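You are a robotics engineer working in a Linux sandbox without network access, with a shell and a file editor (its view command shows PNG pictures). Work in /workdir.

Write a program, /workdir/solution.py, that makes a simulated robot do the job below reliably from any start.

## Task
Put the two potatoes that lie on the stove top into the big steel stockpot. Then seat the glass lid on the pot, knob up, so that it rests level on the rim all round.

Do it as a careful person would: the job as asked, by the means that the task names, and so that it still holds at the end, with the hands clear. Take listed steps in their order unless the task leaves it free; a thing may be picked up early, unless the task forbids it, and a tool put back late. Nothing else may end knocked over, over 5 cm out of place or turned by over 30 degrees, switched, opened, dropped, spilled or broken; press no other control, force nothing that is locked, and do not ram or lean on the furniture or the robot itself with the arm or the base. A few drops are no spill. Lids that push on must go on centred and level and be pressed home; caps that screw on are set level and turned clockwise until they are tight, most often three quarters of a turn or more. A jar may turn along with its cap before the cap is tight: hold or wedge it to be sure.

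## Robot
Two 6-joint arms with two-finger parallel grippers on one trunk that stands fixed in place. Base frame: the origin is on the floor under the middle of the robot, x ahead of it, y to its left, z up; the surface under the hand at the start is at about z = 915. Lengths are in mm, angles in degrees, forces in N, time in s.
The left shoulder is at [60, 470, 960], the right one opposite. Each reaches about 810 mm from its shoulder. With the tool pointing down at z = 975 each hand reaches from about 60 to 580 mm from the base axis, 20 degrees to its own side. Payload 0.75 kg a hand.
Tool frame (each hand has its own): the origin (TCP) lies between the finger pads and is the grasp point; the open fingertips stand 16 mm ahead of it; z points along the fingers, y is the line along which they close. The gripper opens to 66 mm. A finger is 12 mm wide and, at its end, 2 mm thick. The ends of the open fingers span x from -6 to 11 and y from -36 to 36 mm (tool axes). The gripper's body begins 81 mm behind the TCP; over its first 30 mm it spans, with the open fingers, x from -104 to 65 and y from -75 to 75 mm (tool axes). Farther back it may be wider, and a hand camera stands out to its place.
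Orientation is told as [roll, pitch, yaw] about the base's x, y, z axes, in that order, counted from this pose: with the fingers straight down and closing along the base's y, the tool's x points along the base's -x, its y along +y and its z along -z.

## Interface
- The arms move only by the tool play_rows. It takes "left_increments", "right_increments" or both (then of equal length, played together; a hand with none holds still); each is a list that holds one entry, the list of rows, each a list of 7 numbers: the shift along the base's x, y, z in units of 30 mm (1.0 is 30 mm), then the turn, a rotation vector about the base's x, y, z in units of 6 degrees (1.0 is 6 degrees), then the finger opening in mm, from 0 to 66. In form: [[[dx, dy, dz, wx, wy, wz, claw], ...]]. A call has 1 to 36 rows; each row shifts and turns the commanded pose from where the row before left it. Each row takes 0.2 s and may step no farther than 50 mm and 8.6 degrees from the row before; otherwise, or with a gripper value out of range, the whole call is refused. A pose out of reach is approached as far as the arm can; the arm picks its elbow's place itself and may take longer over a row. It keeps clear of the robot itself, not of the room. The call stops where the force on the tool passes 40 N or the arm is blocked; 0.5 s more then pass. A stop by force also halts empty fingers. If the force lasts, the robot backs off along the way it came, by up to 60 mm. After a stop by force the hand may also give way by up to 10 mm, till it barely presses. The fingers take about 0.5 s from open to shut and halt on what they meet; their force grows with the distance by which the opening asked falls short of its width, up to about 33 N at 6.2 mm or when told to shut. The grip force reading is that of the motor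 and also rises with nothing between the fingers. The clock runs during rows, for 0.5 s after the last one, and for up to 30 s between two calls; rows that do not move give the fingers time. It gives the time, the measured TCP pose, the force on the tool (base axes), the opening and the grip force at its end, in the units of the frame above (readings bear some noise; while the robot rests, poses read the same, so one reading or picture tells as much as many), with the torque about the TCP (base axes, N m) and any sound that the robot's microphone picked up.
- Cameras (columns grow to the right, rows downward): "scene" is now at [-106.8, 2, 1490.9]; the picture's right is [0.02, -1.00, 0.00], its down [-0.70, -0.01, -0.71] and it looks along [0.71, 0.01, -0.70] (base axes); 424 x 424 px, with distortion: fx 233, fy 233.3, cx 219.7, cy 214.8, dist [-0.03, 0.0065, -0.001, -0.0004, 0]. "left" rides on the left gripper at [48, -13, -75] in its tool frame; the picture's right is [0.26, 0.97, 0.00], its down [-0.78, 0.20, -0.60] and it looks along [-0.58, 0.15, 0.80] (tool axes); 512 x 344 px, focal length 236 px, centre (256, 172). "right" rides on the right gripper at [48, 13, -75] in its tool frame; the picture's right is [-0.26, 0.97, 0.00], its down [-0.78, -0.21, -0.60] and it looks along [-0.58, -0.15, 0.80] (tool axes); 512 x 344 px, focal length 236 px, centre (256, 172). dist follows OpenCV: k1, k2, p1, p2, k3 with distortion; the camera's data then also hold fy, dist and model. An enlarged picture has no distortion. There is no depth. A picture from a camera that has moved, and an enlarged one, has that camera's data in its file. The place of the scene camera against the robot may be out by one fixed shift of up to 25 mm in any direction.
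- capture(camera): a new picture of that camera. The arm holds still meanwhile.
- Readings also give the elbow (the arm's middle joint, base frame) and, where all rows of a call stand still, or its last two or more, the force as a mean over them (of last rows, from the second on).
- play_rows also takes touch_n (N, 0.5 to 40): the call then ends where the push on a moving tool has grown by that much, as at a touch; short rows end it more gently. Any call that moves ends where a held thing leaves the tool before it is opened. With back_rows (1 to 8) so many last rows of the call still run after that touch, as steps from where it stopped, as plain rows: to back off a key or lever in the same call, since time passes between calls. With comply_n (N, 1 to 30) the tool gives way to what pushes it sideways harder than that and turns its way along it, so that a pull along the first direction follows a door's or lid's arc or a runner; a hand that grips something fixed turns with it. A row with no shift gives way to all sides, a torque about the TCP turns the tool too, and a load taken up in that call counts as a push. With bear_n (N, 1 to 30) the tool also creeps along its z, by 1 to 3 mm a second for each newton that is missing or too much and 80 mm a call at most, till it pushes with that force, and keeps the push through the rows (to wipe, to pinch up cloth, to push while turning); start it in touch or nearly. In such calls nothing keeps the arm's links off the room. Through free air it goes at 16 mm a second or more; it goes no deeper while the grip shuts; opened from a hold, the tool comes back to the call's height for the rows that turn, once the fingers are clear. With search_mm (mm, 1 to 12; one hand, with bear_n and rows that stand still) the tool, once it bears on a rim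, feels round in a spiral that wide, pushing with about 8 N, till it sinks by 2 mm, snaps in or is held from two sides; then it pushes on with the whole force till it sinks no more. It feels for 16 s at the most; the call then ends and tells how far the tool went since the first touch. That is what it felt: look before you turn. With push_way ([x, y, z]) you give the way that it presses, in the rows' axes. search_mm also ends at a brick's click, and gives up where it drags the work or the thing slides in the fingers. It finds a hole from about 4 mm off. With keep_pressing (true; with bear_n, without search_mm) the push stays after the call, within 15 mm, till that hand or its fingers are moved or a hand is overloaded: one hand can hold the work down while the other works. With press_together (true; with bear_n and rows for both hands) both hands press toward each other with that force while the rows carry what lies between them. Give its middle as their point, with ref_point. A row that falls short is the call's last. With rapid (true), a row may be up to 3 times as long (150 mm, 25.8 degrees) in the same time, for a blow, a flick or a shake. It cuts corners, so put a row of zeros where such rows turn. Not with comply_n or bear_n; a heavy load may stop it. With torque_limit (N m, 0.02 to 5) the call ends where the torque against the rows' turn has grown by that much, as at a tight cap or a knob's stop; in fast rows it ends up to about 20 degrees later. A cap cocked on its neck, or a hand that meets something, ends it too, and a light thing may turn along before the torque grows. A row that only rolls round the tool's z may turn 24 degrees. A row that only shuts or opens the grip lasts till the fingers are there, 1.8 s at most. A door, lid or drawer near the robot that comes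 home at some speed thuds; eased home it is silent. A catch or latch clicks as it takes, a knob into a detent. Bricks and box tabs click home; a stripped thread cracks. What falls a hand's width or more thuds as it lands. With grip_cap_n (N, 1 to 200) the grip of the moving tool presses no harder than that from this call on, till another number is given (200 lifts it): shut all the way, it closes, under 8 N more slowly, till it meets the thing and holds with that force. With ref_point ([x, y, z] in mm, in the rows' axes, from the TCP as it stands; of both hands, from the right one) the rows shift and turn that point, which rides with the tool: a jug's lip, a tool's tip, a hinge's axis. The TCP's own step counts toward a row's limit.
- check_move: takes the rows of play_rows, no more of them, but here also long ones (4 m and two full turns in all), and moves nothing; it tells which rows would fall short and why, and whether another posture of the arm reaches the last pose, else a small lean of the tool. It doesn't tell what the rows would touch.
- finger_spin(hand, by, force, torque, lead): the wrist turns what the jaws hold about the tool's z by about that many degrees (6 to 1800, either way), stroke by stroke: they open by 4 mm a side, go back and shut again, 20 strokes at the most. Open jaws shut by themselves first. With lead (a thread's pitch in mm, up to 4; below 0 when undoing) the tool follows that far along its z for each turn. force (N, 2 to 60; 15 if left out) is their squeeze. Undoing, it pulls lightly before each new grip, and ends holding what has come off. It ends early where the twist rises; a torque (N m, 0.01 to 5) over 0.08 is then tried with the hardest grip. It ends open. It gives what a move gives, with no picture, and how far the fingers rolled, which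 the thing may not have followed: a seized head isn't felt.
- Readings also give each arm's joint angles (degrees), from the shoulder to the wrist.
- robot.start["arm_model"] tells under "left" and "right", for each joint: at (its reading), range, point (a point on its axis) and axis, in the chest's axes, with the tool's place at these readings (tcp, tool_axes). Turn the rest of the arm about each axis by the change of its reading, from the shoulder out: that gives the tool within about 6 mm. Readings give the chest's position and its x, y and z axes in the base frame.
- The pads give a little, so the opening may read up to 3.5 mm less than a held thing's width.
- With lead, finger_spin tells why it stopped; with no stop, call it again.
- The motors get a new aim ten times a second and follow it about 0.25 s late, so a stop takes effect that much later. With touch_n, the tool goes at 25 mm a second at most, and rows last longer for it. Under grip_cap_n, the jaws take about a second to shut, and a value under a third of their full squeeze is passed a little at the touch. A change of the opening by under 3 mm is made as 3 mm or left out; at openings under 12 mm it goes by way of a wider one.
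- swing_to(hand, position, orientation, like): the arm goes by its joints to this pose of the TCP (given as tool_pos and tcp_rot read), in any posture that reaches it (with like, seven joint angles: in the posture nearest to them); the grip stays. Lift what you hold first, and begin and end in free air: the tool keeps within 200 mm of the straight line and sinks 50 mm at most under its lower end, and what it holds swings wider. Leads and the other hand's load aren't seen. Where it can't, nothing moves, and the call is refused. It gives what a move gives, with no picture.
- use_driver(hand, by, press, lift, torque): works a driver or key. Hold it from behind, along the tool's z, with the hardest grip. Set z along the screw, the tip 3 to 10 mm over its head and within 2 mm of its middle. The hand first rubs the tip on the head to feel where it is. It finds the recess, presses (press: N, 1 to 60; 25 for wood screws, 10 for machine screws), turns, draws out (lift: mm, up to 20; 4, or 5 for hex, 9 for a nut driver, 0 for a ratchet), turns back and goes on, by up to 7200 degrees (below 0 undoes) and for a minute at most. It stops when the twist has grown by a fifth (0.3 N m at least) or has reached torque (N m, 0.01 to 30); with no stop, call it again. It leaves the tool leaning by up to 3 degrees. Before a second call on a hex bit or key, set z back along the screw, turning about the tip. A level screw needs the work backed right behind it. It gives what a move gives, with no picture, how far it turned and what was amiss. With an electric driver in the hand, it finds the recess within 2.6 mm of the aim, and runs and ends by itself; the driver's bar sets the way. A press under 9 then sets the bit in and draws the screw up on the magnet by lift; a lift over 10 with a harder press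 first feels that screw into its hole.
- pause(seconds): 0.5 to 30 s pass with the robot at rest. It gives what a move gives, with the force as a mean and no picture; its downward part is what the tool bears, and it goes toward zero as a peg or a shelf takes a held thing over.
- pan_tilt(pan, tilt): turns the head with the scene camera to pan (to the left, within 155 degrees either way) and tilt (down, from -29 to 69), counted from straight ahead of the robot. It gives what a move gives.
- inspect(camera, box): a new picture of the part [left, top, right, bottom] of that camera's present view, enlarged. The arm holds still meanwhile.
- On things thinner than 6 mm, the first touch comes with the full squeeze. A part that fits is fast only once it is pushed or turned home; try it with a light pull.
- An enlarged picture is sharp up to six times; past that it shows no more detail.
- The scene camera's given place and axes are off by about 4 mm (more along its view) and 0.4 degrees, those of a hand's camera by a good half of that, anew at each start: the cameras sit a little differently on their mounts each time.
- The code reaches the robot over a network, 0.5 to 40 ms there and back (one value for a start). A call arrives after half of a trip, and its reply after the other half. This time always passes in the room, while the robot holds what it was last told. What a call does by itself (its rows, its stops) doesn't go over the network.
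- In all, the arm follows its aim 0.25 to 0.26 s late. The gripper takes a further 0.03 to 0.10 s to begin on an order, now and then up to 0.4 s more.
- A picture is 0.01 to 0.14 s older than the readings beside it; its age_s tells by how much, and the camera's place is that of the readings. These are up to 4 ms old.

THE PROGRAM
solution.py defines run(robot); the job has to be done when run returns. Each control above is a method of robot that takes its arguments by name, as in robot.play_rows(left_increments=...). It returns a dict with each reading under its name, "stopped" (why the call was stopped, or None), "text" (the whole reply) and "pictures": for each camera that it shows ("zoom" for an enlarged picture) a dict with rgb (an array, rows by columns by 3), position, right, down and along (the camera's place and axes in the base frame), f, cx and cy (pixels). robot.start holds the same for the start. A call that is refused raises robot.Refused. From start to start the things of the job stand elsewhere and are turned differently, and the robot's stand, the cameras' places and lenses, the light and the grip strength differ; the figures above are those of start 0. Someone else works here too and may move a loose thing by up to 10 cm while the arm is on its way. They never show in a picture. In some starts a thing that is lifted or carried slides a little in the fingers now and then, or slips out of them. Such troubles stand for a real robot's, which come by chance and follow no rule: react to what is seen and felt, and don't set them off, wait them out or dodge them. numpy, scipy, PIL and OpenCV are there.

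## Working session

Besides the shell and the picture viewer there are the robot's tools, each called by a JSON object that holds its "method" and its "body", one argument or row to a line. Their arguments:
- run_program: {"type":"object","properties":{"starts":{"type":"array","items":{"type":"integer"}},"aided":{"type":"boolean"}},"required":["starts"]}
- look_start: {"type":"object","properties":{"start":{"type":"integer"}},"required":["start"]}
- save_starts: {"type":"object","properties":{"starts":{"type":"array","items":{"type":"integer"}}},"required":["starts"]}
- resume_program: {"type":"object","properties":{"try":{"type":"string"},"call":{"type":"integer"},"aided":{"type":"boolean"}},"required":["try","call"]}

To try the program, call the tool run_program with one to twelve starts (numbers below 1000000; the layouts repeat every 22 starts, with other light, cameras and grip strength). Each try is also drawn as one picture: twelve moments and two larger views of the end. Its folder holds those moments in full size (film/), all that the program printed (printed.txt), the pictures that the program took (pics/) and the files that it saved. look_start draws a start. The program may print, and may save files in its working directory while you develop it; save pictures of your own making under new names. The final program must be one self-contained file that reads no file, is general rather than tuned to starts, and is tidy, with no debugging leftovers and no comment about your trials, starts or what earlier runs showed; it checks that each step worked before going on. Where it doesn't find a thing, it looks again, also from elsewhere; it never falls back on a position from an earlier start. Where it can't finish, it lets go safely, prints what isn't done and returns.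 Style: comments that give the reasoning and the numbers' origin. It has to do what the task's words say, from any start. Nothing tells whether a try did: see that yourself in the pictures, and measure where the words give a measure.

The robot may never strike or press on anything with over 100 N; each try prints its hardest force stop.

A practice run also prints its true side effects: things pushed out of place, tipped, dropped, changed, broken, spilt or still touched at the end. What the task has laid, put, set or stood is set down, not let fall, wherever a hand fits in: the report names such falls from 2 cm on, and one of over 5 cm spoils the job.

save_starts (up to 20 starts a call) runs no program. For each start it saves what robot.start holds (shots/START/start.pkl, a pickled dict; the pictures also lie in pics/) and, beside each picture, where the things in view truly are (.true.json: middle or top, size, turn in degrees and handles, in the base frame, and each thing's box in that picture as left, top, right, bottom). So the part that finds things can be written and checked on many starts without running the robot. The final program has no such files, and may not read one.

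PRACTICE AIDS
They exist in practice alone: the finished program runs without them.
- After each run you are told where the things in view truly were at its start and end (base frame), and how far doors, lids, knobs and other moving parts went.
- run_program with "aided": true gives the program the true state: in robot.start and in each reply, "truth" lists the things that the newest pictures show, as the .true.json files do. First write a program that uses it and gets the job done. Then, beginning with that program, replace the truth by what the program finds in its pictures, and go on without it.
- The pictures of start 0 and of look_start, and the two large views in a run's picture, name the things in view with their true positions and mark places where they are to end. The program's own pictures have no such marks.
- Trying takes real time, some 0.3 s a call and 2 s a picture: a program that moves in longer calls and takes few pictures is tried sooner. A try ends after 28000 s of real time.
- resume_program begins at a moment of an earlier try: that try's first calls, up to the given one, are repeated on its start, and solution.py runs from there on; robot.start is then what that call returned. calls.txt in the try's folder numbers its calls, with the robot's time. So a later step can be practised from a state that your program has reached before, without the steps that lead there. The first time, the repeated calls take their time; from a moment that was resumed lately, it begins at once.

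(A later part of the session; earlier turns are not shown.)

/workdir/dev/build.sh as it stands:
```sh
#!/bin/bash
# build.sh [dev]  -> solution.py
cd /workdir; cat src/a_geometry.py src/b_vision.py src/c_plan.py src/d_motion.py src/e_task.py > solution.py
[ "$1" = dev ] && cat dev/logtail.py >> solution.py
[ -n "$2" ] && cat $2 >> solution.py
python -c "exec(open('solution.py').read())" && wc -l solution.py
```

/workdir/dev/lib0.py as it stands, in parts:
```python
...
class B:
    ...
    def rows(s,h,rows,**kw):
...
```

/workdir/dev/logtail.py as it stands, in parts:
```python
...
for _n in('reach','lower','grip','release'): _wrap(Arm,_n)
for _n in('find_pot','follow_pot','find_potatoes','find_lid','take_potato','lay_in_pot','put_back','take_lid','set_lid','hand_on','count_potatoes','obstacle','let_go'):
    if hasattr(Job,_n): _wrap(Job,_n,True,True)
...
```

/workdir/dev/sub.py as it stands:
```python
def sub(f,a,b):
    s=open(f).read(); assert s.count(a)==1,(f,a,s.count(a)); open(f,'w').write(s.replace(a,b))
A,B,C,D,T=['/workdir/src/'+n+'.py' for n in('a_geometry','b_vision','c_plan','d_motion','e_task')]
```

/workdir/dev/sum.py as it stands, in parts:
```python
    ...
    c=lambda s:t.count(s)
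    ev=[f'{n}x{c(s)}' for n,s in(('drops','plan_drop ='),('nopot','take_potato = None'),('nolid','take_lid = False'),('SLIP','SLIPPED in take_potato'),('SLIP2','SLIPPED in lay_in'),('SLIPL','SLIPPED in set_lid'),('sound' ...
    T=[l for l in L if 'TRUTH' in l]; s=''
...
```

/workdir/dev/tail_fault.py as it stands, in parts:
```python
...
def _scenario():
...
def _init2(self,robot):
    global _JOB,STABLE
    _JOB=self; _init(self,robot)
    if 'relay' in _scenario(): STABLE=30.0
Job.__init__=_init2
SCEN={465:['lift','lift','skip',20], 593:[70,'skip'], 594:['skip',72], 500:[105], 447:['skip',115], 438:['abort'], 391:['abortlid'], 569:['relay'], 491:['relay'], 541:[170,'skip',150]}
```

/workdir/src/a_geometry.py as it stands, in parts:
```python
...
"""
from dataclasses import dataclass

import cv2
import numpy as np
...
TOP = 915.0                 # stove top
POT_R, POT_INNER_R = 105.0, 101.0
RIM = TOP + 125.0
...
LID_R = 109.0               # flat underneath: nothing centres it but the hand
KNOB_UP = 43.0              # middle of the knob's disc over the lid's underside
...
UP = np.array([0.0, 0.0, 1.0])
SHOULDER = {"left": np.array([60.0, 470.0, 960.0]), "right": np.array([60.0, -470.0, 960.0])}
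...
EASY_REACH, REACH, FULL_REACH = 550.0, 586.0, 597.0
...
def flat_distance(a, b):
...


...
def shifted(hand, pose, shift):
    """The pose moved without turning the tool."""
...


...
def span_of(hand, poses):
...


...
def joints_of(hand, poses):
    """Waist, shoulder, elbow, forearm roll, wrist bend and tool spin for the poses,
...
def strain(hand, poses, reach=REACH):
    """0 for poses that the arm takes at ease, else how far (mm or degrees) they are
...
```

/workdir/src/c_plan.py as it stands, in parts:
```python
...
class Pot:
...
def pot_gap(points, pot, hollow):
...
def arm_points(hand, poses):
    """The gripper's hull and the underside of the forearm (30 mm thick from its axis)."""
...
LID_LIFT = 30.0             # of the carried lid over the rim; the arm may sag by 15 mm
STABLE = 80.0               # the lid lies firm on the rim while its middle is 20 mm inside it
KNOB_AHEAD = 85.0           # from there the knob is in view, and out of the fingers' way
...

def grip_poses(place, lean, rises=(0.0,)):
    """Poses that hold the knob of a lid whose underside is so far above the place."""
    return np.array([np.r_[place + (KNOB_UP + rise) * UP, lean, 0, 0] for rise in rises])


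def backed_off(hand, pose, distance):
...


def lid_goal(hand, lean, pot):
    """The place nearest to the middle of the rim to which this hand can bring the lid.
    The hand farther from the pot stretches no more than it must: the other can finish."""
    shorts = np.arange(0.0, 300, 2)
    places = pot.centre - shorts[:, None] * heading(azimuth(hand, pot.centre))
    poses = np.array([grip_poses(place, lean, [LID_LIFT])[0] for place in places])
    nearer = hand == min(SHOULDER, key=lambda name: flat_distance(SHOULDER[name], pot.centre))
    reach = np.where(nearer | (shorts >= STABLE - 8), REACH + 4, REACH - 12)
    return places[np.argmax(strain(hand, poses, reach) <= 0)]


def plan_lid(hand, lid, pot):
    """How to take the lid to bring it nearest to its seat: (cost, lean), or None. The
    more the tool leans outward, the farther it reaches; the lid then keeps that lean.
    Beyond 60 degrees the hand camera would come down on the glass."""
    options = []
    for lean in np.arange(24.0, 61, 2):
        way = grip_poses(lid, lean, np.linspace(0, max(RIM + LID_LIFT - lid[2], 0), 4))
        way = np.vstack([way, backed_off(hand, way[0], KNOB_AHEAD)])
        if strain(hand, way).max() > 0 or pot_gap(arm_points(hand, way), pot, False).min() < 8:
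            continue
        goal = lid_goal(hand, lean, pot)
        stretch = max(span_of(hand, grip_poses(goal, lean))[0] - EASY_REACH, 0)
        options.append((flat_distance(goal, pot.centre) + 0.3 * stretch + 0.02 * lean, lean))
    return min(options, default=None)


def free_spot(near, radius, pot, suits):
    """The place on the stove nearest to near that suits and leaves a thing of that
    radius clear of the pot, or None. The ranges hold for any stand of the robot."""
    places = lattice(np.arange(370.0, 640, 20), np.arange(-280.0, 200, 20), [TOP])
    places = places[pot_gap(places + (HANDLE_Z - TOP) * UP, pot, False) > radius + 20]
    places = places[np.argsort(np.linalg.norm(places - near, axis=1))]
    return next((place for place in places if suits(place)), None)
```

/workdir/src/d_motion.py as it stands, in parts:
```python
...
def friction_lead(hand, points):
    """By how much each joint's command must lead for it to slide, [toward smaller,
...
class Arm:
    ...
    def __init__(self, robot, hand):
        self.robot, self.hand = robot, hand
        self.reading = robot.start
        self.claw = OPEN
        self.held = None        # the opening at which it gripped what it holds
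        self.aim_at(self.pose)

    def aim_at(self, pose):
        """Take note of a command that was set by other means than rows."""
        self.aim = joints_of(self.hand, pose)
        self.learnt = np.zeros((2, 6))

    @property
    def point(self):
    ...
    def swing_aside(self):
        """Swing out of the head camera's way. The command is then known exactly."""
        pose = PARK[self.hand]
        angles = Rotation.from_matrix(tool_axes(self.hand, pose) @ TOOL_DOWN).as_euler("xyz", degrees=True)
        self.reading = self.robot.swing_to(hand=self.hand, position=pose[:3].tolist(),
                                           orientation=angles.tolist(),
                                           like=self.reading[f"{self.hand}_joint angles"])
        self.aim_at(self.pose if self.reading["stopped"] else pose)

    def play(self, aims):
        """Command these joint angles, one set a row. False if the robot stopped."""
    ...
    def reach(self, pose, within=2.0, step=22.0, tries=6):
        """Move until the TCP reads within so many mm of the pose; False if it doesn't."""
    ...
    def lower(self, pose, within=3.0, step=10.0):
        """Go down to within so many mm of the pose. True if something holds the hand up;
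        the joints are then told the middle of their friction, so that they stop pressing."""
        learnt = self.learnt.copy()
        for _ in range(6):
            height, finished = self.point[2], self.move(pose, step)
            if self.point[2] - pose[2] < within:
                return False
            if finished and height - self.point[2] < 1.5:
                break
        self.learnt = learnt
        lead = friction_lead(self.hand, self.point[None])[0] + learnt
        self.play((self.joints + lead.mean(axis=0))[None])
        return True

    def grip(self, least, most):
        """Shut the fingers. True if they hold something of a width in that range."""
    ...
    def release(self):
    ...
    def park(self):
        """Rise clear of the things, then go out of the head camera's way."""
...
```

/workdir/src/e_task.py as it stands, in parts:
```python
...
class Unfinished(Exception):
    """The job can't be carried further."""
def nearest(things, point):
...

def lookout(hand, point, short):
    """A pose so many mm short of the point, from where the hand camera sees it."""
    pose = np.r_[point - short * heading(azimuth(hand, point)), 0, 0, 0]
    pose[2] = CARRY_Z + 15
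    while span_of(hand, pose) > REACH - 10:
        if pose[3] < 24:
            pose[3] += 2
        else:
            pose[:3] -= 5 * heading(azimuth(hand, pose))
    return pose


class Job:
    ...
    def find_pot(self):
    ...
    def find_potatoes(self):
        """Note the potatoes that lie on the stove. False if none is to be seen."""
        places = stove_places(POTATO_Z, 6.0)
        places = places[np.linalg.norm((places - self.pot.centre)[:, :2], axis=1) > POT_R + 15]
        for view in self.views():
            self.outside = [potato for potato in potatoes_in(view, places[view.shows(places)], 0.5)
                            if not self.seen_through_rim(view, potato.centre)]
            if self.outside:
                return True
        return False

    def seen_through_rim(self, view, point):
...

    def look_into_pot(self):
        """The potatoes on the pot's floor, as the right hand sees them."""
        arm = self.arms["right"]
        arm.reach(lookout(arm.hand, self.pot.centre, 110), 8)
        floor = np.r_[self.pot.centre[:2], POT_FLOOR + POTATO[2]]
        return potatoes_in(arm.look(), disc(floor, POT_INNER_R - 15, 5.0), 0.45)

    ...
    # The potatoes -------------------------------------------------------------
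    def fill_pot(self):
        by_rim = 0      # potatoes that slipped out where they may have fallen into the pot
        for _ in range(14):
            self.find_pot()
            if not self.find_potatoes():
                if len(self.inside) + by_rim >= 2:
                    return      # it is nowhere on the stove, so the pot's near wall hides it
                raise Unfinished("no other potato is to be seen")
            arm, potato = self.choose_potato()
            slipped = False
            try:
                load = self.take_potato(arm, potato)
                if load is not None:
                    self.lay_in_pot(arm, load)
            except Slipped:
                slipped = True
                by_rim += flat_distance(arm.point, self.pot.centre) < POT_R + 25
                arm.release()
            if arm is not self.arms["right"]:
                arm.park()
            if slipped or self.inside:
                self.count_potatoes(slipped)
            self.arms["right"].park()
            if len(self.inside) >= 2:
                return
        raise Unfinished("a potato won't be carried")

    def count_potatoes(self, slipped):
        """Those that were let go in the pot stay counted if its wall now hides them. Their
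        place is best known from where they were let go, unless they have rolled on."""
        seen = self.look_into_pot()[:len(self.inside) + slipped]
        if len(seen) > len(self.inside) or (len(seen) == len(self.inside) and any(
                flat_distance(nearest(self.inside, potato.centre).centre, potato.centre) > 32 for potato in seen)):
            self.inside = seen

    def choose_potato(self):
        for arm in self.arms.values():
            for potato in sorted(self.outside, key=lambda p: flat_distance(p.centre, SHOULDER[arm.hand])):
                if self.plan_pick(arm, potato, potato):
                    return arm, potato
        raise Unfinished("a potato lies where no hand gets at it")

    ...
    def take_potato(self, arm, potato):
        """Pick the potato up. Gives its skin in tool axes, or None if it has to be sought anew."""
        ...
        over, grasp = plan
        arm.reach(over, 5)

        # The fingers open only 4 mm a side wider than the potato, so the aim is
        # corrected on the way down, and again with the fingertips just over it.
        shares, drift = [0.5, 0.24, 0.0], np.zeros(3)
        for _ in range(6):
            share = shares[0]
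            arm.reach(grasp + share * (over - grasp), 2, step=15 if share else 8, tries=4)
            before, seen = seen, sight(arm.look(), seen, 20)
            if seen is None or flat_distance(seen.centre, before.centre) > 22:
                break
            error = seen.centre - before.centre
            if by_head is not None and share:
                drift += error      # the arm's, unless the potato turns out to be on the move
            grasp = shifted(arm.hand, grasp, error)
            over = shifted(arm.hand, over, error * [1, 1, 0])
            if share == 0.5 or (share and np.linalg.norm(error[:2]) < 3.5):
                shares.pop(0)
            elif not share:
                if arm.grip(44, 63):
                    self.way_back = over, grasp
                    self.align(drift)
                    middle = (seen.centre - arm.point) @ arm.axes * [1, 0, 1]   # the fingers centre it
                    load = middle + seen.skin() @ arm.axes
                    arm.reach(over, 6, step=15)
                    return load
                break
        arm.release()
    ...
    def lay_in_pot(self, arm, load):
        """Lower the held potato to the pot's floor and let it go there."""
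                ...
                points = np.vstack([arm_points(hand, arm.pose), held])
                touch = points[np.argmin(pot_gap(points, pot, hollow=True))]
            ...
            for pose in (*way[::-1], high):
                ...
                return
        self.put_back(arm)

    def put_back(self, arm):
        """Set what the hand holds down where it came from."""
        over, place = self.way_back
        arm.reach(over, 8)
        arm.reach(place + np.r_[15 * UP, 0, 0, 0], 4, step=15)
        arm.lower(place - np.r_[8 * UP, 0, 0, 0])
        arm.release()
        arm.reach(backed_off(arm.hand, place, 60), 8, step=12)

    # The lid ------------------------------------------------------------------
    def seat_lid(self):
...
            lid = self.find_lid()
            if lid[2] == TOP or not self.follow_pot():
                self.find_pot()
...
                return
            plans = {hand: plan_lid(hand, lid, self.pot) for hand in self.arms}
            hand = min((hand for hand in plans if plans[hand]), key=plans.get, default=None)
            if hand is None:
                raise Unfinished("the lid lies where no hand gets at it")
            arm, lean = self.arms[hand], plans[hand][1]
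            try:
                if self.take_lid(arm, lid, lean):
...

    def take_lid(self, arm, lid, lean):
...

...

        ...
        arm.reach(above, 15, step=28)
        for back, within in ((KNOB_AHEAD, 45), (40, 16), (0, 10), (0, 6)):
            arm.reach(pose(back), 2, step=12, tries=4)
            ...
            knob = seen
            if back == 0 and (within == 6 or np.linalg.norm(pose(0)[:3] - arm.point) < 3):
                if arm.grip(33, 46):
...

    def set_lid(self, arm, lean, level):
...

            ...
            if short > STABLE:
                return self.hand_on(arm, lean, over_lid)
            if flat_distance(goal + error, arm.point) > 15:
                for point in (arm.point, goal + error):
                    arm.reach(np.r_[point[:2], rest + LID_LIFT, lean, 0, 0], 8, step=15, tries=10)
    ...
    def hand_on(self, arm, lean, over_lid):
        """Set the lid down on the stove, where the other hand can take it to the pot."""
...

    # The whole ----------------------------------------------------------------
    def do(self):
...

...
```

```bash
cd /workdir; python - <<'E'
exec(open('dev/sub.py').read())
# ---- motion: command after a stop
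sub(D,'''        self.aim_at(self.pose)

    def aim_at(self, pose):
        """Take note of a command that was set by other means than rows."""
        self.aim = joints_of(self.hand, pose)
        self.learnt = np.zeros((2, 6))
''','''        self.aim_at(self.slack())

    def aim_at(self, joints):
        """Take note of a command that was set by other means than rows."""
        self.aim = joints
        self.learnt = np.zeros((2, 6))

    def slack(self):
        """The command under which the arm neither presses nor lifts: the middle of the
        joints' friction. A stop leaves the command there too."""
        return joints_of(self.hand, self.pose) + friction_lead(self.hand, self.point[None])[0].mean(axis=0)
''')
sub(D,'''        self.aim_at(self.pose if self.reading["stopped"] else pose)''','''        self.aim_at(self.slack() if self.reading["stopped"] else joints_of(self.hand, pose))''')
sub(D,'''            self.aim_at(self.pose)
        else:''','''            self.aim_at(self.slack())
        else:''')
sub(D,'''        lead = friction_lead(self.hand, self.point[None])[0] + learnt
        self.play((self.joints + lead.mean(axis=0))[None])
''','''        self.play(self.slack()[None])
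''')
sub(D,'''        """Go down to within so many mm of the pose. True if something holds the hand up;
        the joints are then told the middle of their friction, so that they stop pressing."""''','''        """Go down to within so many mm of the pose. True if something holds the hand up;
        it then stops pressing."""''')
# ---- plan_lid over both hands
sub(C,'''def grip_poses(place, lean, rises=(0.0,)):
    """Poses that hold the knob of a lid whose underside is so far above the place."""
    return np.array([np.r_[place + (KNOB_UP + rise) * UP, lean, 0, 0] for rise in rises])
''','''def grip_poses(places, lean, rises):
    """Poses that hold the knob of a lid whose underside is so far above the places."""
    knobs = places + (KNOB_UP + np.reshape(rises, (-1, 1))) * UP
    return np.column_stack([knobs, np.tile([lean, 0, 0], (len(knobs), 1))])
''')
sub(C,'''    poses = np.array([grip_poses(place, lean, [LID_LIFT])[0] for place in places])
''','''    poses = grip_poses(places, lean, LID_LIFT)
''')
s=open(C).read(); a=s.index('def plan_lid('); b=s.index('def free_spot(')
s=s[:a]+'''def plan_lid(lid, pot):
    """How to take the lid to bring it nearest to its seat: (hand, lean, mm that it stays
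    short), or None. The more the tool leans outward, the farther it reaches; the lid
    then keeps that lean. Beyond 60 degrees the hand camera would come down on the glass."""
    options = []
    for hand, lean in product(SHOULDER, np.arange(24.0, 61, 2)):
        way = grip_poses(lid, lean, np.linspace(0, RIM + LID_LIFT - lid[2], 4))
        way = np.vstack([way, backed_off(hand, way[0], KNOB_AHEAD)])
        if strain(hand, way).max() > 0 or pot_gap(arm_points(hand, way), pot, hollow=False).min() < 8:
            continue
        goal = lid_goal(hand, lean, pot)
        short = flat_distance(goal, pot.centre)
        stretch = max(span_of(hand, grip_poses(goal, lean, 0))[0] - EASY_REACH, 0)
        options.append((short + 0.3 * stretch + 0.02 * lean, hand, lean, short))
    return min(options)[1:] if options else None


'''+s[b:]
open(C,'w').write(s)
sub(A,'from dataclasses import dataclass\n','from dataclasses import dataclass\nfrom itertools import product\n')
sub(T,'''            plans = {hand: plan_lid(hand, lid, self.pot) for hand in self.arms}
            hand = min((hand for hand in plans if plans[hand]), key=plans.get, default=None)
            if hand is None:
                raise Unfinished("the lid lies where no hand gets at it")
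            arm, lean = self.arms[hand], plans[hand][1]
''','''            plan = plan_lid(lid, self.pot)
            if plan is None:
                raise Unfinished("the lid lies where no hand gets at it")
            arm, lean = self.arms[plan[0]], plan[1]
''')
s=open(T).read(); a=s.index('        self.hand_on(arm, lean, over_lid)\n\n    def hand_on'); b=s.index('    # The whole')
s=s[:a]+'''        self.put_back(arm)

    def relay_lid(self, arm, lean, over_lid):
        """Set the lid down on the stove where a new grip can bring it onto the pot."""
        def suits(place):
            if strain(arm.hand, grip_poses(place, lean, (0, RIM + LID_LIFT - TOP))).max() > 0:
                return False
            plan = plan_lid(place, self.pot)
            return plan is not None and plan[2] <= STABLE - 4

        spot = free_spot(arm.point, LID_R, self.pot, suits)
        if spot is None:
            raise Unfinished("no hand reaches the pot with the lid")
        self.way_back = (np.r_[spot[:2], RIM + LID_LIFT + over_lid, lean, 0, 0],
                         np.r_[spot + over_lid * UP, lean, 0, 0])
        self.put_back(arm)

'''+s[b:]
open(T,'w').write(s)
sub(T,'return self.hand_on(arm, lean, over_lid)','return self.relay_lid(arm, lean, over_lid)')
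sub(T,'''        """Set what the hand holds down where it came from."""
        over, place = self.way_back
        arm.reach(over, 8)
''','''        """Set what the hand holds down at the end of the way back."""
        over, place = self.way_back
        arm.reach(shifted(arm.hand, arm.pose, max(over[2] - arm.point[2], 0) * UP), 8, step=15)
        arm.reach(over, 8)
''')
# ---- grip only when the hand is there
sub(T,'''            arm.reach(grasp + share * (over - grasp), 2, step=15 if share else 8, tries=4)
''','''            aim = grasp + share * (over - grasp)
            arm.reach(aim, 2, step=15 if share else 8, tries=4)
''')
sub(T,'''            elif not share:
''','''            elif not share and np.linalg.norm(aim[:3] - arm.point) < 7:
''')
sub(T,'''        for back, within in ((KNOB_AHEAD, 45), (40, 16), (0, 10), (0, 6)):''','''        # How far from the knob to look, how widely to seek it, and the miss that will do to grip.
        for back, within, miss in ((KNOB_AHEAD, 45, 0), (40, 16, 0), (0, 10, 3), (0, 6, 4), (0, 6, 6)):''')
sub(T,'''            if back == 0 and (within == 6 or np.linalg.norm(pose(0)[:3] - arm.point) < 3):''','''            if np.linalg.norm(pose(0)[:3] - arm.point) < miss:''')
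# ---- counting by sight only
sub(T,'''    def look_into_pot(self):
        """The potatoes on the pot's floor, as the right hand sees them."""
        arm = self.arms["right"]
        arm.reach(lookout(arm.hand, self.pot.centre, 110), 8)
''','''    def look_into_pot(self, steeply):
        """The potatoes on the pot's floor, as the right hand sees them. The near wall hides
        up to half of the floor, unless the hand is rolled round to look steeply down."""
        arm = self.arms["right"]
        pose = lookout(arm.hand, self.pot.centre, 110)
        if steeply:
            pose = lookout(arm.hand, self.pot.centre, 60, lean=60)
            pose[5] = -140
        arm.reach(pose, 8)
''')
sub(T,'''def lookout(hand, point, short):
    """A pose so many mm short of the point, from where the hand camera sees it."""''','''def lookout(hand, point, short, lean=24):
    """A pose so many mm short of the point, from where the hand camera sees it. For reach
    the tool leans outward; where so much lean won't do, it stays farther back."""''')
sub(T,'if pose[3] < 24:','if pose[3] < lean:')
s=open(T).read(); a=s.index('    def fill_pot('); b=s.index('    def choose_potato(')
s=s[:a]+'''    def fill_pot(self):
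        for _ in range(14):
            self.find_pot()
            self.find_potatoes()
            arm, potato = self.choose_potato()
            by_rim = False      # has it slipped out where it may have fallen into the pot?
            try:
                load = self.take_potato(arm, potato)
                if load is not None:
                    self.lay_in_pot(arm, load)
            except Slipped:
                by_rim = flat_distance(arm.point, self.pot.centre) < POT_R + 40
                arm.release()
            if arm is not self.arms["right"]:
                arm.park()
            self.count_potatoes(len(self.inside) + by_rim)
            self.arms["right"].park()
            if len(self.inside) >= 2:
                return
        raise Unfinished("a potato won't be carried")

    def count_potatoes(self, expected):
        """Check what lies in the pot. A potato that was laid on its floor can't have left
        it; its place is best known from where it was let go, unless it has rolled on."""
        seen = []
        for steeply in (False, True):
            if len(seen) < expected:
                seen = self.look_into_pot(steeply)[:expected]
        if len(seen) > len(self.inside) or (len(seen) == len(self.inside) and any(
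                flat_distance(nearest(self.inside, potato.centre).centre, potato.centre) > 32 for potato in seen)):
            self.inside = seen

'''+s[b:]
open(T,'w').write(s)
sub(T,'''        """Note the potatoes that lie on the stove. False if none is to be seen."""''','''        """Note the potatoes that lie on the stove."""''')
sub(T,'''            if self.outside:
                return True
        return False
''','''            if self.outside:
                return
        raise Unfinished("no other potato is to be seen")
''')
E
sed -i "s/'hand_on'/'relay_lid','look_into_pot'/" dev/logtail.py; sed -i "s/'> hand_on'/'> relay_lid'/; s/('nopot','take_potato = None')/('steep','look_into_pot (, True')/" dev/sum.py
grep -n "def park" -A12 src/d_motion.py; python - <<'E'
exec(open('/workdir/dev/sub.py').read())
sub('/workdir/dev/tail_fault.py',"if 'relay' in _scenario(): STABLE=30.0","if 'relay' in _scenario(): STABLE=_scenario()[1]; _S['n']=[]")
sub('/workdir/dev/tail_fault.py',"SCEN={465:['lift','lift','skip',20], 593:[70,'skip'], 594:['skip',72], 500:[105], 447:['skip',115], 438:['abort'], 391:['abortlid'], 569:['relay'], 491:['relay'], 541:[170,'skip',150]}",
"SCEN={593:['skip',68], 594:['skip',72], 447:['skip',115], 536:[66], 391:['abortlid'], 569:['relay',45.], 530:['relay',35.]}")
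E
dev/build.sh dev dev/tail_fault.py; python - <<'E'
import time
for n in('a_geometry','b_vision','c_plan'): exec(open('/workdir/src/%s.py'%n).read())
for pot,lid in (((594,-50,176),(424,208)),((594,-50,176),(453,279)),((593,-43,0),(458,362)),((593,-43,0),(358,262))):
    pot=Pot(np.r_[pot[:2],RIM],pot[2]); lid=np.r_[lid,TOP]; t=time.time(); hand,lean,short=plan_lid(lid,pot)
    def suits(place):
        if strain(hand, grip_poses(place, lean, (0, RIM + LID_LIFT - TOP))).max() > 0: return False
        plan = plan_lid(place, pot); return plan is not None and plan[2] <= STABLE - 4
    s=free_spot(lid,LID_R,pot,suits); print(hand,lean,short,s,None if s is None else plan_lid(s,pot),round(time.time()-t,1))
E
```

```text
159:    def park(self):
160-        """Rise clear of the things, then go out of the head camera's way."""
161-        pose = self.pose
162-        if pose[2] < CARRY_Z + 10:
163-            pose[2] = CARRY_Z + 20
164-            while strain(self.hand, pose) > 0 and span_of(self.hand, pose) > REACH:
165-                pose[:3] -= 5 * heading(azimuth(self.hand, pose))
166-            self.reach(pose, 15)
167-        self.reach(PARK[self.hand], 25, step=30)
1440 solution.py
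left 48.0 81.99999999999996 [470. 160. 915.] ('left', np.float64(50.0), 73.99999999999997) 0.4
left 48.0 81.99999999999996 [490. 180. 915.] ('left', np.float64(50.0), 73.99999999999997) 0.2
left 46.0 84.00000000000001 [490. 180. 915.] ('left', np.float64(50.0), 72.0) 0.2
left 46.0 84.00000000000001 [370. 140. 915.] ('right', np.float64(58.0), 0.0) 0.3
```

```bash
cd /workdir && ls && cat dev/build.sh && wc -l src/*.py solution.py && cat dev/tail_fault.py && cat dev/logtail.py
```

```text
dev
pics
runs
shots
solution.py
src
start0
#!/bin/bash
# build.sh [dev]  -> solution.py
cd /workdir; cat src/a_geometry.py src/b_vision.py src/c_plan.py src/d_motion.py src/e_task.py > solution.py
[ "$1" = dev ] && cat dev/logtail.py >> solution.py
[ -n "$2" ] && cat $2 >> solution.py
python -c "exec(open('solution.py').read())" && wc -l solution.py
   167 src/a_geometry.py
   348 src/b_vision.py
   219 src/c_plan.py
   167 src/d_motion.py
   443 src/e_task.py
  1440 solution.py
  2784 total
# fault injection, chosen by the pot's true x (aided runs only)
_reach=Arm.reach; _S={}
def _scenario():
    if 'n' not in _S:
        x=[t for t in _LOG.start['truth'] if t['name']=='stockpot'][0]['centre'][0]
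        _S['n']=SCEN.get(int(round(x)),[]); _note('SCENARIO %s'%_S['n'])
    return _S['n']
def _drop(arm):
    _note('INJECT drop at %s'%arm.point)
    held,arm.held=arm.held,None; arm.claw=OPEN; arm.play(np.array([arm.aim]*2)); arm.claw=SHUT; arm.held=held; arm.play(np.array([arm.aim]*4))
def _reach2(self,pose,*a,**k):
    q=_scenario(); who=_sys._getframe(1).f_code.co_name
    if q and self.held:
        kind=q[0]; pot=_JOB.pot.centre
        if kind=='lift' and who=='take_potato':
            q.pop(0); self.move(self.pose+0.35*(pose-self.pose)); _drop(self)
        elif kind=='skip' and who=='lay_in_pot': q.pop(0); q.insert(0,'wait')
        elif isinstance(kind,int) and who=='lay_in_pot':
            q.pop(0); p=pose.copy(); p[:2]=(pot-kind*heading(azimuth(self.hand,pot)))[:2]; _reach(self,p,5); _drop(self)
        elif kind=='abort' and who in('lay_in_pot',):
            q.pop(0); _reach(self,pose,*a,**k); raise Unfinished('injected')
        elif kind=='abortlid' and who=='set_lid' and flat_distance(self.point,pot)<120:
            q.pop(0); raise Unfinished('injected')
    elif q and q[0]=='wait' and not self.held: q.pop(0)
    return _reach(self,pose,*a,**k)
Arm.reach=_reach2
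_init=Job.__init__
def _init2(self,robot):
    global _JOB,STABLE
    _JOB=self; _init(self,robot)
    if 'relay' in _scenario(): STABLE=_scenario()[1]; _S['n']=[]
Job.__init__=_init2
SCEN={593:['skip',68], 594:['skip',72], 447:['skip',115], 536:[66], 391:['abortlid'], 569:['relay',45.], 530:['relay',35.]}


# ===== dev logging =====
import pickle as _pk, sys as _sys, functools as _ft
_T=[]; _DEP=[0]
def _fmt(x):
    if isinstance(x,float): return '%.2f'%x
    if isinstance(x,(list,tuple)): return '('+', '.join(_fmt(y) for y in x[:6])+')'
    if isinstance(x,Potato): return 'Potato(%s %.0f %.2f)'%(x.centre,x.yaw,x.score)
    if isinstance(x,Pot): return 'Pot(%s %.0f)'%(x.centre,x.yaw)
    if isinstance(x,Arm): return x.hand
    if isinstance(x,np.ndarray): return str(x) if x.size<8 else '..'
    if isinstance(x,(View,Job)): return ''
    return str(x)
def _note(s): _T.append('%4d %6.1f '%(len(_LOG.items),_LOG.last['time'])+' '*_DEP[0]+s)
def _wrap(owner,name,args=False,enter=False):
    f=owner[name] if isinstance(owner,dict) else getattr(owner,name)
    @_ft.wraps(f)
    def g(*a,**k):
        if enter: _note('> '+name+' '+(_fmt(a) if args else '')); _DEP[0]+=1
        try: r=f(*a,**k)
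        except Slipped: _note('SLIPPED in '+name); raise
        finally: _DEP[0]-=enter
        if name in('reach','lower'): _note('%s %s %s -> %s off %s op %s'%(name,a[0].hand[0],a[1],r,a[0].point-a[1][:3],a[0].opening))
        elif name=='grip': _note('grip %s %s'%(r,a[0].opening))
        elif not enter or r is not None: _note('%s %s= %s'%(name,_fmt(a) if args and not enter else '',_fmt(r)))
        return r
    if isinstance(owner,dict): owner[name]=g
    else: setattr(owner,name,g)
for _n in('fit_level','fit_pot','fit_lid','fit_knob','potatoes_in','plan_pick','plan_drop','plan_lid','free_spot'): _wrap(globals(),_n)
for _n in('reach','lower','grip','release'): _wrap(Arm,_n)
for _n in('find_pot','follow_pot','find_potatoes','find_lid','take_potato','lay_in_pot','put_back','take_lid','set_lid','relay_lid','look_into_pot','count_potatoes','obstacle','let_go'):
    if hasattr(Job,_n): _wrap(Job,_n,True,True)
_wrap(Job,'align',True)
class _Log:
    def __init__(s,r): s._r=r; s.start=r.start; s.Refused=r.Refused; s.items=[]; s.last=r.start; s.seen={}; s._pics(r.start,'start',{})
    def _pics(s,r,tag,kw):
        for k,p in (r.get('pictures') or {}).items():
            q={a:b for a,b in p.items() if a!='rgb'}; q['png']=cv2.imencode('.png',p['rgb'][:,:,::-1])[1].tobytes()
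            s.items.append(dict(kind='pic',tag=tag,cam=kw.get('camera',k),zoom=k=='zoom',pic=q,truth=r.get('truth'),read={a:b for a,b in s.last.items() if a not in('pictures','text','truth','arm_model')}))
            if r.get('truth') and tag!='start':
                st=' '.join('%s%s%s'%({'potato':'P','stockpot':'POT','stockpot lid':'LID'}[t['name']],[int(c) for c in t['centre']],'t%d'%t['tilt'] if t['name']!='potato' and t['tilt'] else '') for t in sorted(r['truth'],key=lambda t:(t['name'],t.get('size',[]))) if t['name'] in('potato','stockpot','stockpot lid'))
                if any(w not in s.seen.get('t','') for w in st.split('] ')): _note('    TRUTH '+st); s.seen['t']=st
    def __getattr__(s,name):
        f=getattr(s._r,name)
        def g(**kw):
            fr=_sys._getframe(1)
            while fr.f_code.co_name in('zoom','look','g','play','move','reach','<genexpr>','<listcomp>') and fr.f_back: fr=fr.f_back
            tag=fr.f_code.co_name
            r=f(**kw)
            if 'left_tool_pos' in r:
                s.last=r; s.items.append(dict(kind=name,tag=tag,kw=kw,read={a:b for a,b in r.items() if a not in('pictures','text','truth')}))
                if r['stopped']: _note('[stopped] '+r['stopped'][:70 if 'passed its limit' not in r['stopped'] else 30])
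                if 'sound' in r['text']: _note('[SOUND] %s'%[l for l in r['text'].split('\n') if 'sound' in l])
            s._pics(r,tag,kw); return r
        return g
_run=run
def run(robot):
    global _LOG
    np.set_printoptions(precision=1,suppress=True,linewidth=200)
    _LOG=_Log(robot)
    try: _run(_LOG)
    finally: _pk.dump(_LOG.items,open('log.pkl','wb')); open('trace.txt','w').write('\n'.join(_T)+'\n')
```

```bash
cd /workdir && cat src/e_task.py
```

```text
# ------------------------------------------------------------------- the job
# The lid is 8 mm wider than the opening all round, and its place is measured to 2 mm.
SEATED, COVERING = 3.0, 5.5


class Unfinished(Exception):
    """The job can't be carried further."""


def nearest(things, point):
    return min(things, key=lambda thing: flat_distance(thing.centre, point), default=None)


def lookout(hand, point, short, lean=24):
    """A pose so many mm short of the point, from where the hand camera sees it. For reach
    the tool leans outward; where so much lean won't do, it stays farther back."""
    pose = np.r_[point - short * heading(azimuth(hand, point)), 0, 0, 0]
    pose[2] = CARRY_Z + 15
    while span_of(hand, pose) > REACH - 10:
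        if pose[3] < lean:
            pose[3] += 2
        else:
            pose[:3] -= 5 * heading(azimuth(hand, pose))
    return pose


class Job:
    def __init__(self, robot):
        self.robot = robot
        self.arms = {hand: Arm(robot, hand) for hand in ("right", "left")}
        self.shift = np.zeros(3)    # what the head camera's given place is out by
        self.pot = None
        self.pot_marks = None       # the pot's outline below the rim, as the head sees it
        self.inside = []            # potatoes in the pot
        self.outside = []           # potatoes on the stove
        self.way_back = None        # poses over and at the place of what is held
        self.to_do = ["put the potatoes into the pot", "seat the lid"]

    # Looking ------------------------------------------------------------------
    def head(self):
        return View(self.robot.start["pictures"]["scene"], self.shift)

    def zoom(self, point, half):
        """An enlarged head picture of so many mm round the point."""
        head = self.head()
        extent = np.array(head.rgb.shape[1::-1])
        size = extent * min(2 * half / head.grain(point) / extent[0], 1)
        corner = np.clip(head.project(point) - size / 2, 0, extent - size)
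        box = [int(value) for value in (*corner, *(corner + size))]
        return View(self.robot.inspect(camera="scene", box=box)["pictures"]["zoom"], self.shift)

    def views(self):
        """Ever new views of the stove: by the head, then by the hands, which first look
        where the pot hides the stove from the head."""
        middle = np.array([500.0, -20.0, POTATO_Z])
        yield self.zoom(middle, 520)
        hidden = middle if self.pot is None else self.pot.centre + 170 * heading(0.0)
        for hand, point in (("right", hidden), ("left", hidden), ("right", middle + [40, -300, 0]),
                            ("left", middle + [40, 280, 0]), ("right", middle - [130, 120, 0])):
            arm = self.arms[hand]
            arm.reach(lookout(hand, point, 130), 15, step=30)
            view = arm.look()
            arm.park()
            yield view
        yield self.zoom(middle, 700)

    def align(self, error):
        """Shift the head camera, and all that it has found, to agree with a hand."""
        shift = error * [1, 1, 0]
        self.shift += shift
        for thing in (self.pot, *self.inside, *self.outside):
            thing.centre = thing.centre + shift

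    def move_pot(self, centre, yaw):
        """Take note of where the pot is; what is in it has gone along."""
        for potato in self.inside:
            potato.centre = potato.centre + centre - self.pot.centre
        self.pot = Pot(centre, yaw)

    def find_pot(self):
        for view in self.views():
            for guess in likely_places(view, ring(103.3, 0.0), RIM, 3):
                view = self.zoom(guess - 30 * UP, 180)
                pot, score = fit_pot(view, guess)
                if score < 0.45:
                    continue
                # The pot's known height tells how much too high or low the camera is given.
                rise = (RIM - pot.centre[2]) * UP if self.pot is None else 0.0
                self.shift += rise
                view.eye += rise
                guess = view.on_level(view.project(pot.centre + rise), RIM)
                centre, _ = fit_level(view, pot_outline(view.eye - guess, pot.yaw), guess, 6)
                self.move_pot(centre, pot.yaw)
                self.pot_marks = snapped(view, body_outline(view.eye - centre, pot.yaw), centre)
                return
        raise Unfinished("the pot isn't to be seen")

    def follow_pot(self):
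        """Note the pot's place anew, in case it has been pushed; its sides and handles show
        past the hand and the lid. False if they aren't found."""
        for within, least in ((15, 0.36), (120, 0.45)):
            view = self.zoom(self.pot.centre - 20 * UP, 165 + within)
            place, score = fit_level(view, self.pot_marks, self.pot.centre, within)
            if score > least:
                self.move_pot(place, self.pot.yaw)
                return True
        return False

    def find_potatoes(self):
        """Note the potatoes that lie on the stove."""
        places = stove_places(POTATO_Z, 6.0)
        places = places[np.linalg.norm((places - self.pot.centre)[:, :2], axis=1) > POT_R + 15]
        for view in self.views():
            self.outside = [potato for potato in potatoes_in(view, places[view.shows(places)], 0.5)
                            if not self.seen_through_rim(view, potato.centre)]
            if self.outside:
                return
        raise Unfinished("no other potato is to be seen")

    def seen_through_rim(self, view, point):
        return flat_distance(view.on_level(view.project(point), RIM), self.pot.centre) < POT_R - 10

    def look_into_pot(self, steeply):
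        """The potatoes on the pot's floor, as the right hand sees them. The near wall hides
        up to half of the floor, unless the hand is rolled round to look steeply down."""
        arm = self.arms["right"]
        pose = lookout(arm.hand, self.pot.centre, 110)
        if steeply:
            pose = lookout(arm.hand, self.pot.centre, 60, lean=60)
            pose[5] = -140
        arm.reach(pose, 8)
        floor = np.r_[self.pot.centre[:2], POT_FLOOR + POTATO[2]]
        return potatoes_in(arm.look(), disc(floor, POT_INNER_R - 15, 5.0), 0.45)

    def find_lid(self):
        """The middle of the lid's underside, on the pot or on the stove."""
        lid = fit_lid(self.zoom(self.pot.centre, 210), self.pot.centre, 100)
        if lid is not None:
            return fit_level(self.zoom(lid, 150), lid_outline(self.head().eye - lid), lid, 6)[0]
        for view in self.views():
            for guess in likely_places(view, lid_outline(view.eye - [480, 100, TOP]), TOP, 4):
                lid = fit_lid(self.zoom(guess, 160), guess, 35)
                if lid is not None:
                    return lid
        raise Unfinished("the lid isn't to be seen")

    # The potatoes -------------------------------------------------------------
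    def fill_pot(self):
        for _ in range(14):
            self.find_pot()
            self.find_potatoes()
            arm, potato = self.choose_potato()
            by_rim = False      # has it slipped out where it may have fallen into the pot?
            try:
                load = self.take_potato(arm, potato)
                if load is not None:
                    self.lay_in_pot(arm, load)
            except Slipped:
                by_rim = flat_distance(arm.point, self.pot.centre) < POT_R + 40
                arm.release()
            if arm is not self.arms["right"]:
                arm.park()
            self.count_potatoes(len(self.inside) + by_rim)
            self.arms["right"].park()
            if len(self.inside) >= 2:
                return
        raise Unfinished("a potato won't be carried")

    def count_potatoes(self, expected):
        """Check what lies in the pot. A potato that was laid on its floor can't have left
        it; its place is best known from where it was let go, unless it has rolled on."""
        seen = []
        for steeply in (False, True):
            if len(seen) < expected:
                seen = self.look_into_pot(steeply)[:expected]
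        if len(seen) > len(self.inside) or (len(seen) == len(self.inside) and any(
                flat_distance(nearest(self.inside, potato.centre).centre, potato.centre) > 32 for potato in seen)):
            self.inside = seen

    def choose_potato(self):
        for arm in self.arms.values():
            for potato in sorted(self.outside, key=lambda p: flat_distance(p.centre, SHOULDER[arm.hand])):
                if self.plan_pick(arm, potato, potato):
                    return arm, potato
        raise Unfinished("a potato lies where no hand gets at it")

    def plan_pick(self, arm, potato, seen):
        return plan_pick(arm.hand, seen, self.pot, [other for other in self.outside if other is not potato])

    def take_potato(self, arm, potato):
        """Pick the potato up. Gives its skin in tool axes, or None if it has to be sought anew."""
        over, grasp = self.plan_pick(arm, potato, potato)
        arm.reach(over, 5)

        def sight(view, near, radius, least=0.5, close=True):
            return nearest(potatoes_in(view, disc(near.centre, radius, 5.0), least, close), near.centre)

        # Head and hand look at the same moment: their difference is then the head's
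        # error, even if someone has pushed the potato meanwhile. For that, the head must
        # see all of it.
        by_head = sight(self.zoom(potato.centre, 130), potato, 30, least=0.8, close=False)
        if by_head is not None:
            potato.centre = by_head.centre
        seen = sight(arm.look(), potato, 45)
        if seen is None or flat_distance(seen.centre, potato.centre) > 50:
            return None
        if by_head is not None:
            self.align(seen.centre - potato.centre)
        plan = self.plan_pick(arm, potato, seen)
        if plan is None:
            return None
        over, grasp = plan
        arm.reach(over, 5)

        # The fingers open only 4 mm a side wider than the potato, so the aim is
        # corrected on the way down, and again with the fingertips just over it.
        shares, drift = [0.5, 0.24, 0.0], np.zeros(3)
        for _ in range(6):
            share = shares[0]
            aim = grasp + share * (over - grasp)
            arm.reach(aim, 2, step=15 if share else 8, tries=4)
            before, seen = seen, sight(arm.look(), seen, 20)
            if seen is None or flat_distance(seen.centre, before.centre) > 22:
                break
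            error = seen.centre - before.centre
            if by_head is not None and share:
                drift += error      # the arm's, unless the potato turns out to be on the move
            grasp = shifted(arm.hand, grasp, error)
            over = shifted(arm.hand, over, error * [1, 1, 0])
            if share == 0.5 or (share and np.linalg.norm(error[:2]) < 3.5):
                shares.pop(0)
            elif not share and np.linalg.norm(aim[:3] - arm.point) < 7:
                if arm.grip(44, 63):
                    self.way_back = over, grasp
                    self.align(drift)
                    middle = (seen.centre - arm.point) @ arm.axes * [1, 0, 1]   # the fingers centre it
                    load = middle + seen.skin() @ arm.axes
                    arm.reach(over, 6, step=15)
                    return load
                break
        arm.release()
        arm.reach(over, 10, step=15)
        return None

    def lay_in_pot(self, arm, load):
        """Lower the held potato to the pot's floor and let it go there."""
        hand, nudge, shunned = arm.hand, np.zeros(3), list(self.inside)
        for attempt in range(6):
            planned = self.pot.centre
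            pot = Pot(planned + nudge, self.pot.yaw)
            plan = plan_drop(hand, load, pot, shunned)
            if plan is None:
                break
            high, low = plan
            arm.reach(high, 2.5, step=18)
            if not self.follow_pot():
                arm.park()
                self.find_pot()
            if flat_distance(self.pot.centre, planned) > 5:
                continue

            # The way ends a little under the floor, so that the potato meets it.
            end = low - np.r_[(placed(hand, low, load)[:, 2].min() - POT_FLOOR + 12) * UP, 0, 0, 0]
            way = [low + share * (high - low) for share in (0.75, 0.5, 0.25, 0.0)]
            if not any(arm.lower(pose, within=12) for pose in way):
                arm.lower(end)
            held = placed(hand, arm.pose, load)
            # The arm reads its height some 8 mm amiss; a last resort allows for a short roll.
            laid = held[:, 2].min() - POT_FLOOR < (14 if attempt < 4 else 24)
            if laid:
                arm.release()
                self.inside.append(Potato.lying(held))
            elif self.inside and held[:, 2].min() < POT_FLOOR + 2 * POTATO[2] + 8:
                # It has met the other potato, which so reaches farther this way than thought.
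                other = self.inside[0]
                shunned.append(Potato((other.centre + Potato.lying(held).centre) / 2, other.yaw))
            else:
                # It has met the rim, most likely where it was to pass nearest.
                points = np.vstack([arm_points(hand, arm.pose), held])
                touch = points[np.argmin(pot_gap(points, pot, hollow=True))]
                nudge += 10 * unit((pot.centre - touch) * [1, 1, 0])
            for pose in (*way[::-1], high):
                if pose[2] > arm.point[2] + 10:
                    arm.reach(pose, 5, step=14, tries=2)
            if laid:
                return
        self.put_back(arm)

    def put_back(self, arm):
        """Set what the hand holds down at the end of the way back."""
        over, place = self.way_back
        arm.reach(shifted(arm.hand, arm.pose, max(over[2] - arm.point[2], 0) * UP), 8, step=15)
        arm.reach(over, 8)
        arm.reach(place + np.r_[15 * UP, 0, 0, 0], 4, step=15)
        arm.lower(place - np.r_[8 * UP, 0, 0, 0])
        arm.release()
        arm.reach(backed_off(arm.hand, place, 60), 8, step=12)

    # The lid ------------------------------------------------------------------
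    def seat_lid(self):
        for allowed in [SEATED] * 7 + [COVERING] * 7:
            lid = self.find_lid()
            if lid[2] == TOP or not self.follow_pot():
                self.find_pot()
            if lid[2] == RIM and flat_distance(lid, self.pot.centre) <= allowed:
                return
            plan = plan_lid(lid, self.pot)
            if plan is None:
                raise Unfinished("the lid lies where no hand gets at it")
            arm, lean = self.arms[plan[0]], plan[1]
            try:
                if self.take_lid(arm, lid, lean):
                    self.set_lid(arm, lean, lid[2])
            except Slipped:
                arm.release()
            arm.park()
        raise Unfinished("the lid won't stay in the middle of the rim")

    def take_lid(self, arm, lid, lean):
        """Grip the knob. False if the lid has to be sought anew."""
        knob = lid + KNOB_UP * UP

        def pose(back):
            return backed_off(arm.hand, np.r_[knob, lean, 0, 0], back + 2)

        above = pose(KNOB_AHEAD)
        above[2] = max(above[2], CARRY_Z)
        arm.reach(above, 15, step=28)
        # How far from the knob to look, how widely to seek it, and the miss that will do to grip.
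        for back, within, miss in ((KNOB_AHEAD, 45, 0), (40, 16, 0), (0, 10, 3), (0, 6, 4), (0, 6, 6)):
            arm.reach(pose(back), 2, step=12, tries=4)
            if back == KNOB_AHEAD:
                lid, score = fit_level(self.zoom(lid, 160), LID_EDGE, lid, 10)
                if score < 0.3:
                    break
            seen, score = fit_knob(arm.look(), knob, within)
            if score < 0.55:
                break
            knob = seen
            if np.linalg.norm(pose(0)[:3] - arm.point) < miss:
                if arm.grip(33, 46):
                    self.align(knob - lid)
                    return True
                arm.release()
                break
        arm.reach(pose(KNOB_AHEAD), 8, step=14)
        return False

    def set_lid(self, arm, lean, level):
        """Carry the gripped lid from that level to the pot, as far as this hand reaches."""
        hand, pose = arm.hand, np.r_[arm.point, lean, 0, 0]
        over_lid = pose[2] - level
        rest, error = RIM + over_lid, np.zeros(3)      # where the TCP is when the lid rests
        self.way_back = np.r_[pose[:2], rest + LID_LIFT, pose[3:]], pose.copy()
        if level == TOP:
            # Its edge may lie under a handle, so it is drawn away before it is raised.
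            pose[2] += 20
            arm.reach(pose, 6, step=10)
            away = unit((pose[:3] - self.pot.centre) * [1, 1, 0])
            while pot_gap(np.r_[pose[:2], HANDLE_Z], self.pot, False) < LID_R + 20:
                pose[:3] += 5 * away
            arm.reach(pose, 6, step=10)
            self.way_back[0][:2] = pose[:2]

        for attempt in range(7):
            goal = lid_goal(hand, lean, self.pot)
            short = flat_distance(goal, self.pot.centre)
            if short > STABLE:
                return self.relay_lid(arm, lean, over_lid)
            if flat_distance(goal + error, arm.point) > 15:
                for point in (arm.point, goal + error):
                    arm.reach(np.r_[point[:2], rest + LID_LIFT, lean, 0, 0], 8, step=15, tries=10)
            pose[:2] = (goal + error)[:2]
            planned = self.pot.centre
            if not self.follow_pot():
                arm.reach(self.way_back[0], 8, step=15)
                self.find_pot()
            if flat_distance(self.pot.centre, planned) > 2:
                continue

            # Resting on the rim, the lid is level and at a known height, so that one
            # picture tells its place, however it may have slid in the fingers.
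            pose[2] = rest + 9
            arm.reach(pose, 3 if short else 1.5, step=8)
            if not arm.lower(pose - np.r_[18 * UP, 0, 0, 0], step=6):
                rest -= 8
                continue
            rest = arm.point[2]
            view = self.zoom(goal, 165)
            lid, score = fit_level(view, band_outline(view.eye - goal), goal, 35)
            if score > 0.3:
                miss, off = flat_distance(lid, goal), flat_distance(lid, self.pot.centre)
                if off < STABLE + 4 and (miss < (12 if short else 2) or attempt >= 4):
                    arm.release()
                    arm.reach(backed_off(hand, np.r_[arm.point, lean, 0, 0], 70), 8, step=10, tries=3)
                    return
                error = (arm.point - lid) * [1, 1, 0]
            pose[:3] = arm.point + 9 * UP
            arm.move(pose, 8)
        self.put_back(arm)

    def relay_lid(self, arm, lean, over_lid):
        """Set the lid down on the stove where a new grip can bring it onto the pot."""
        def suits(place):
            if strain(arm.hand, grip_poses(place, lean, (0, RIM + LID_LIFT - TOP))).max() > 0:
                return False
            plan = plan_lid(place, self.pot)
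            return plan is not None and plan[2] <= STABLE - 4

        spot = free_spot(arm.point, LID_R, self.pot, suits)
        if spot is None:
            raise Unfinished("no hand reaches the pot with the lid")
        self.way_back = (np.r_[spot[:2], RIM + LID_LIFT + over_lid, lean, 0, 0],
                         np.r_[spot + over_lid * UP, lean, 0, 0])
        self.put_back(arm)

    # The whole ----------------------------------------------------------------
    def do(self):
        for arm in self.arms.values():
            arm.swing_aside()
        for step in (self.fill_pot, self.seat_lid):
            step()
            self.to_do.pop(0)

    def let_go(self):
        for arm in self.arms.values():
            try:
                if arm.held is not None:
                    self.put_back(arm)
            except Slipped:
                arm.release()
            arm.park()


def run(robot):
    job = Job(robot)
    try:
        job.do()
    except (Unfinished, robot.Refused) as reason:
        print(f"Not done: {' and '.join(job.to_do)} ({reason}).")
        job.let_go()
```

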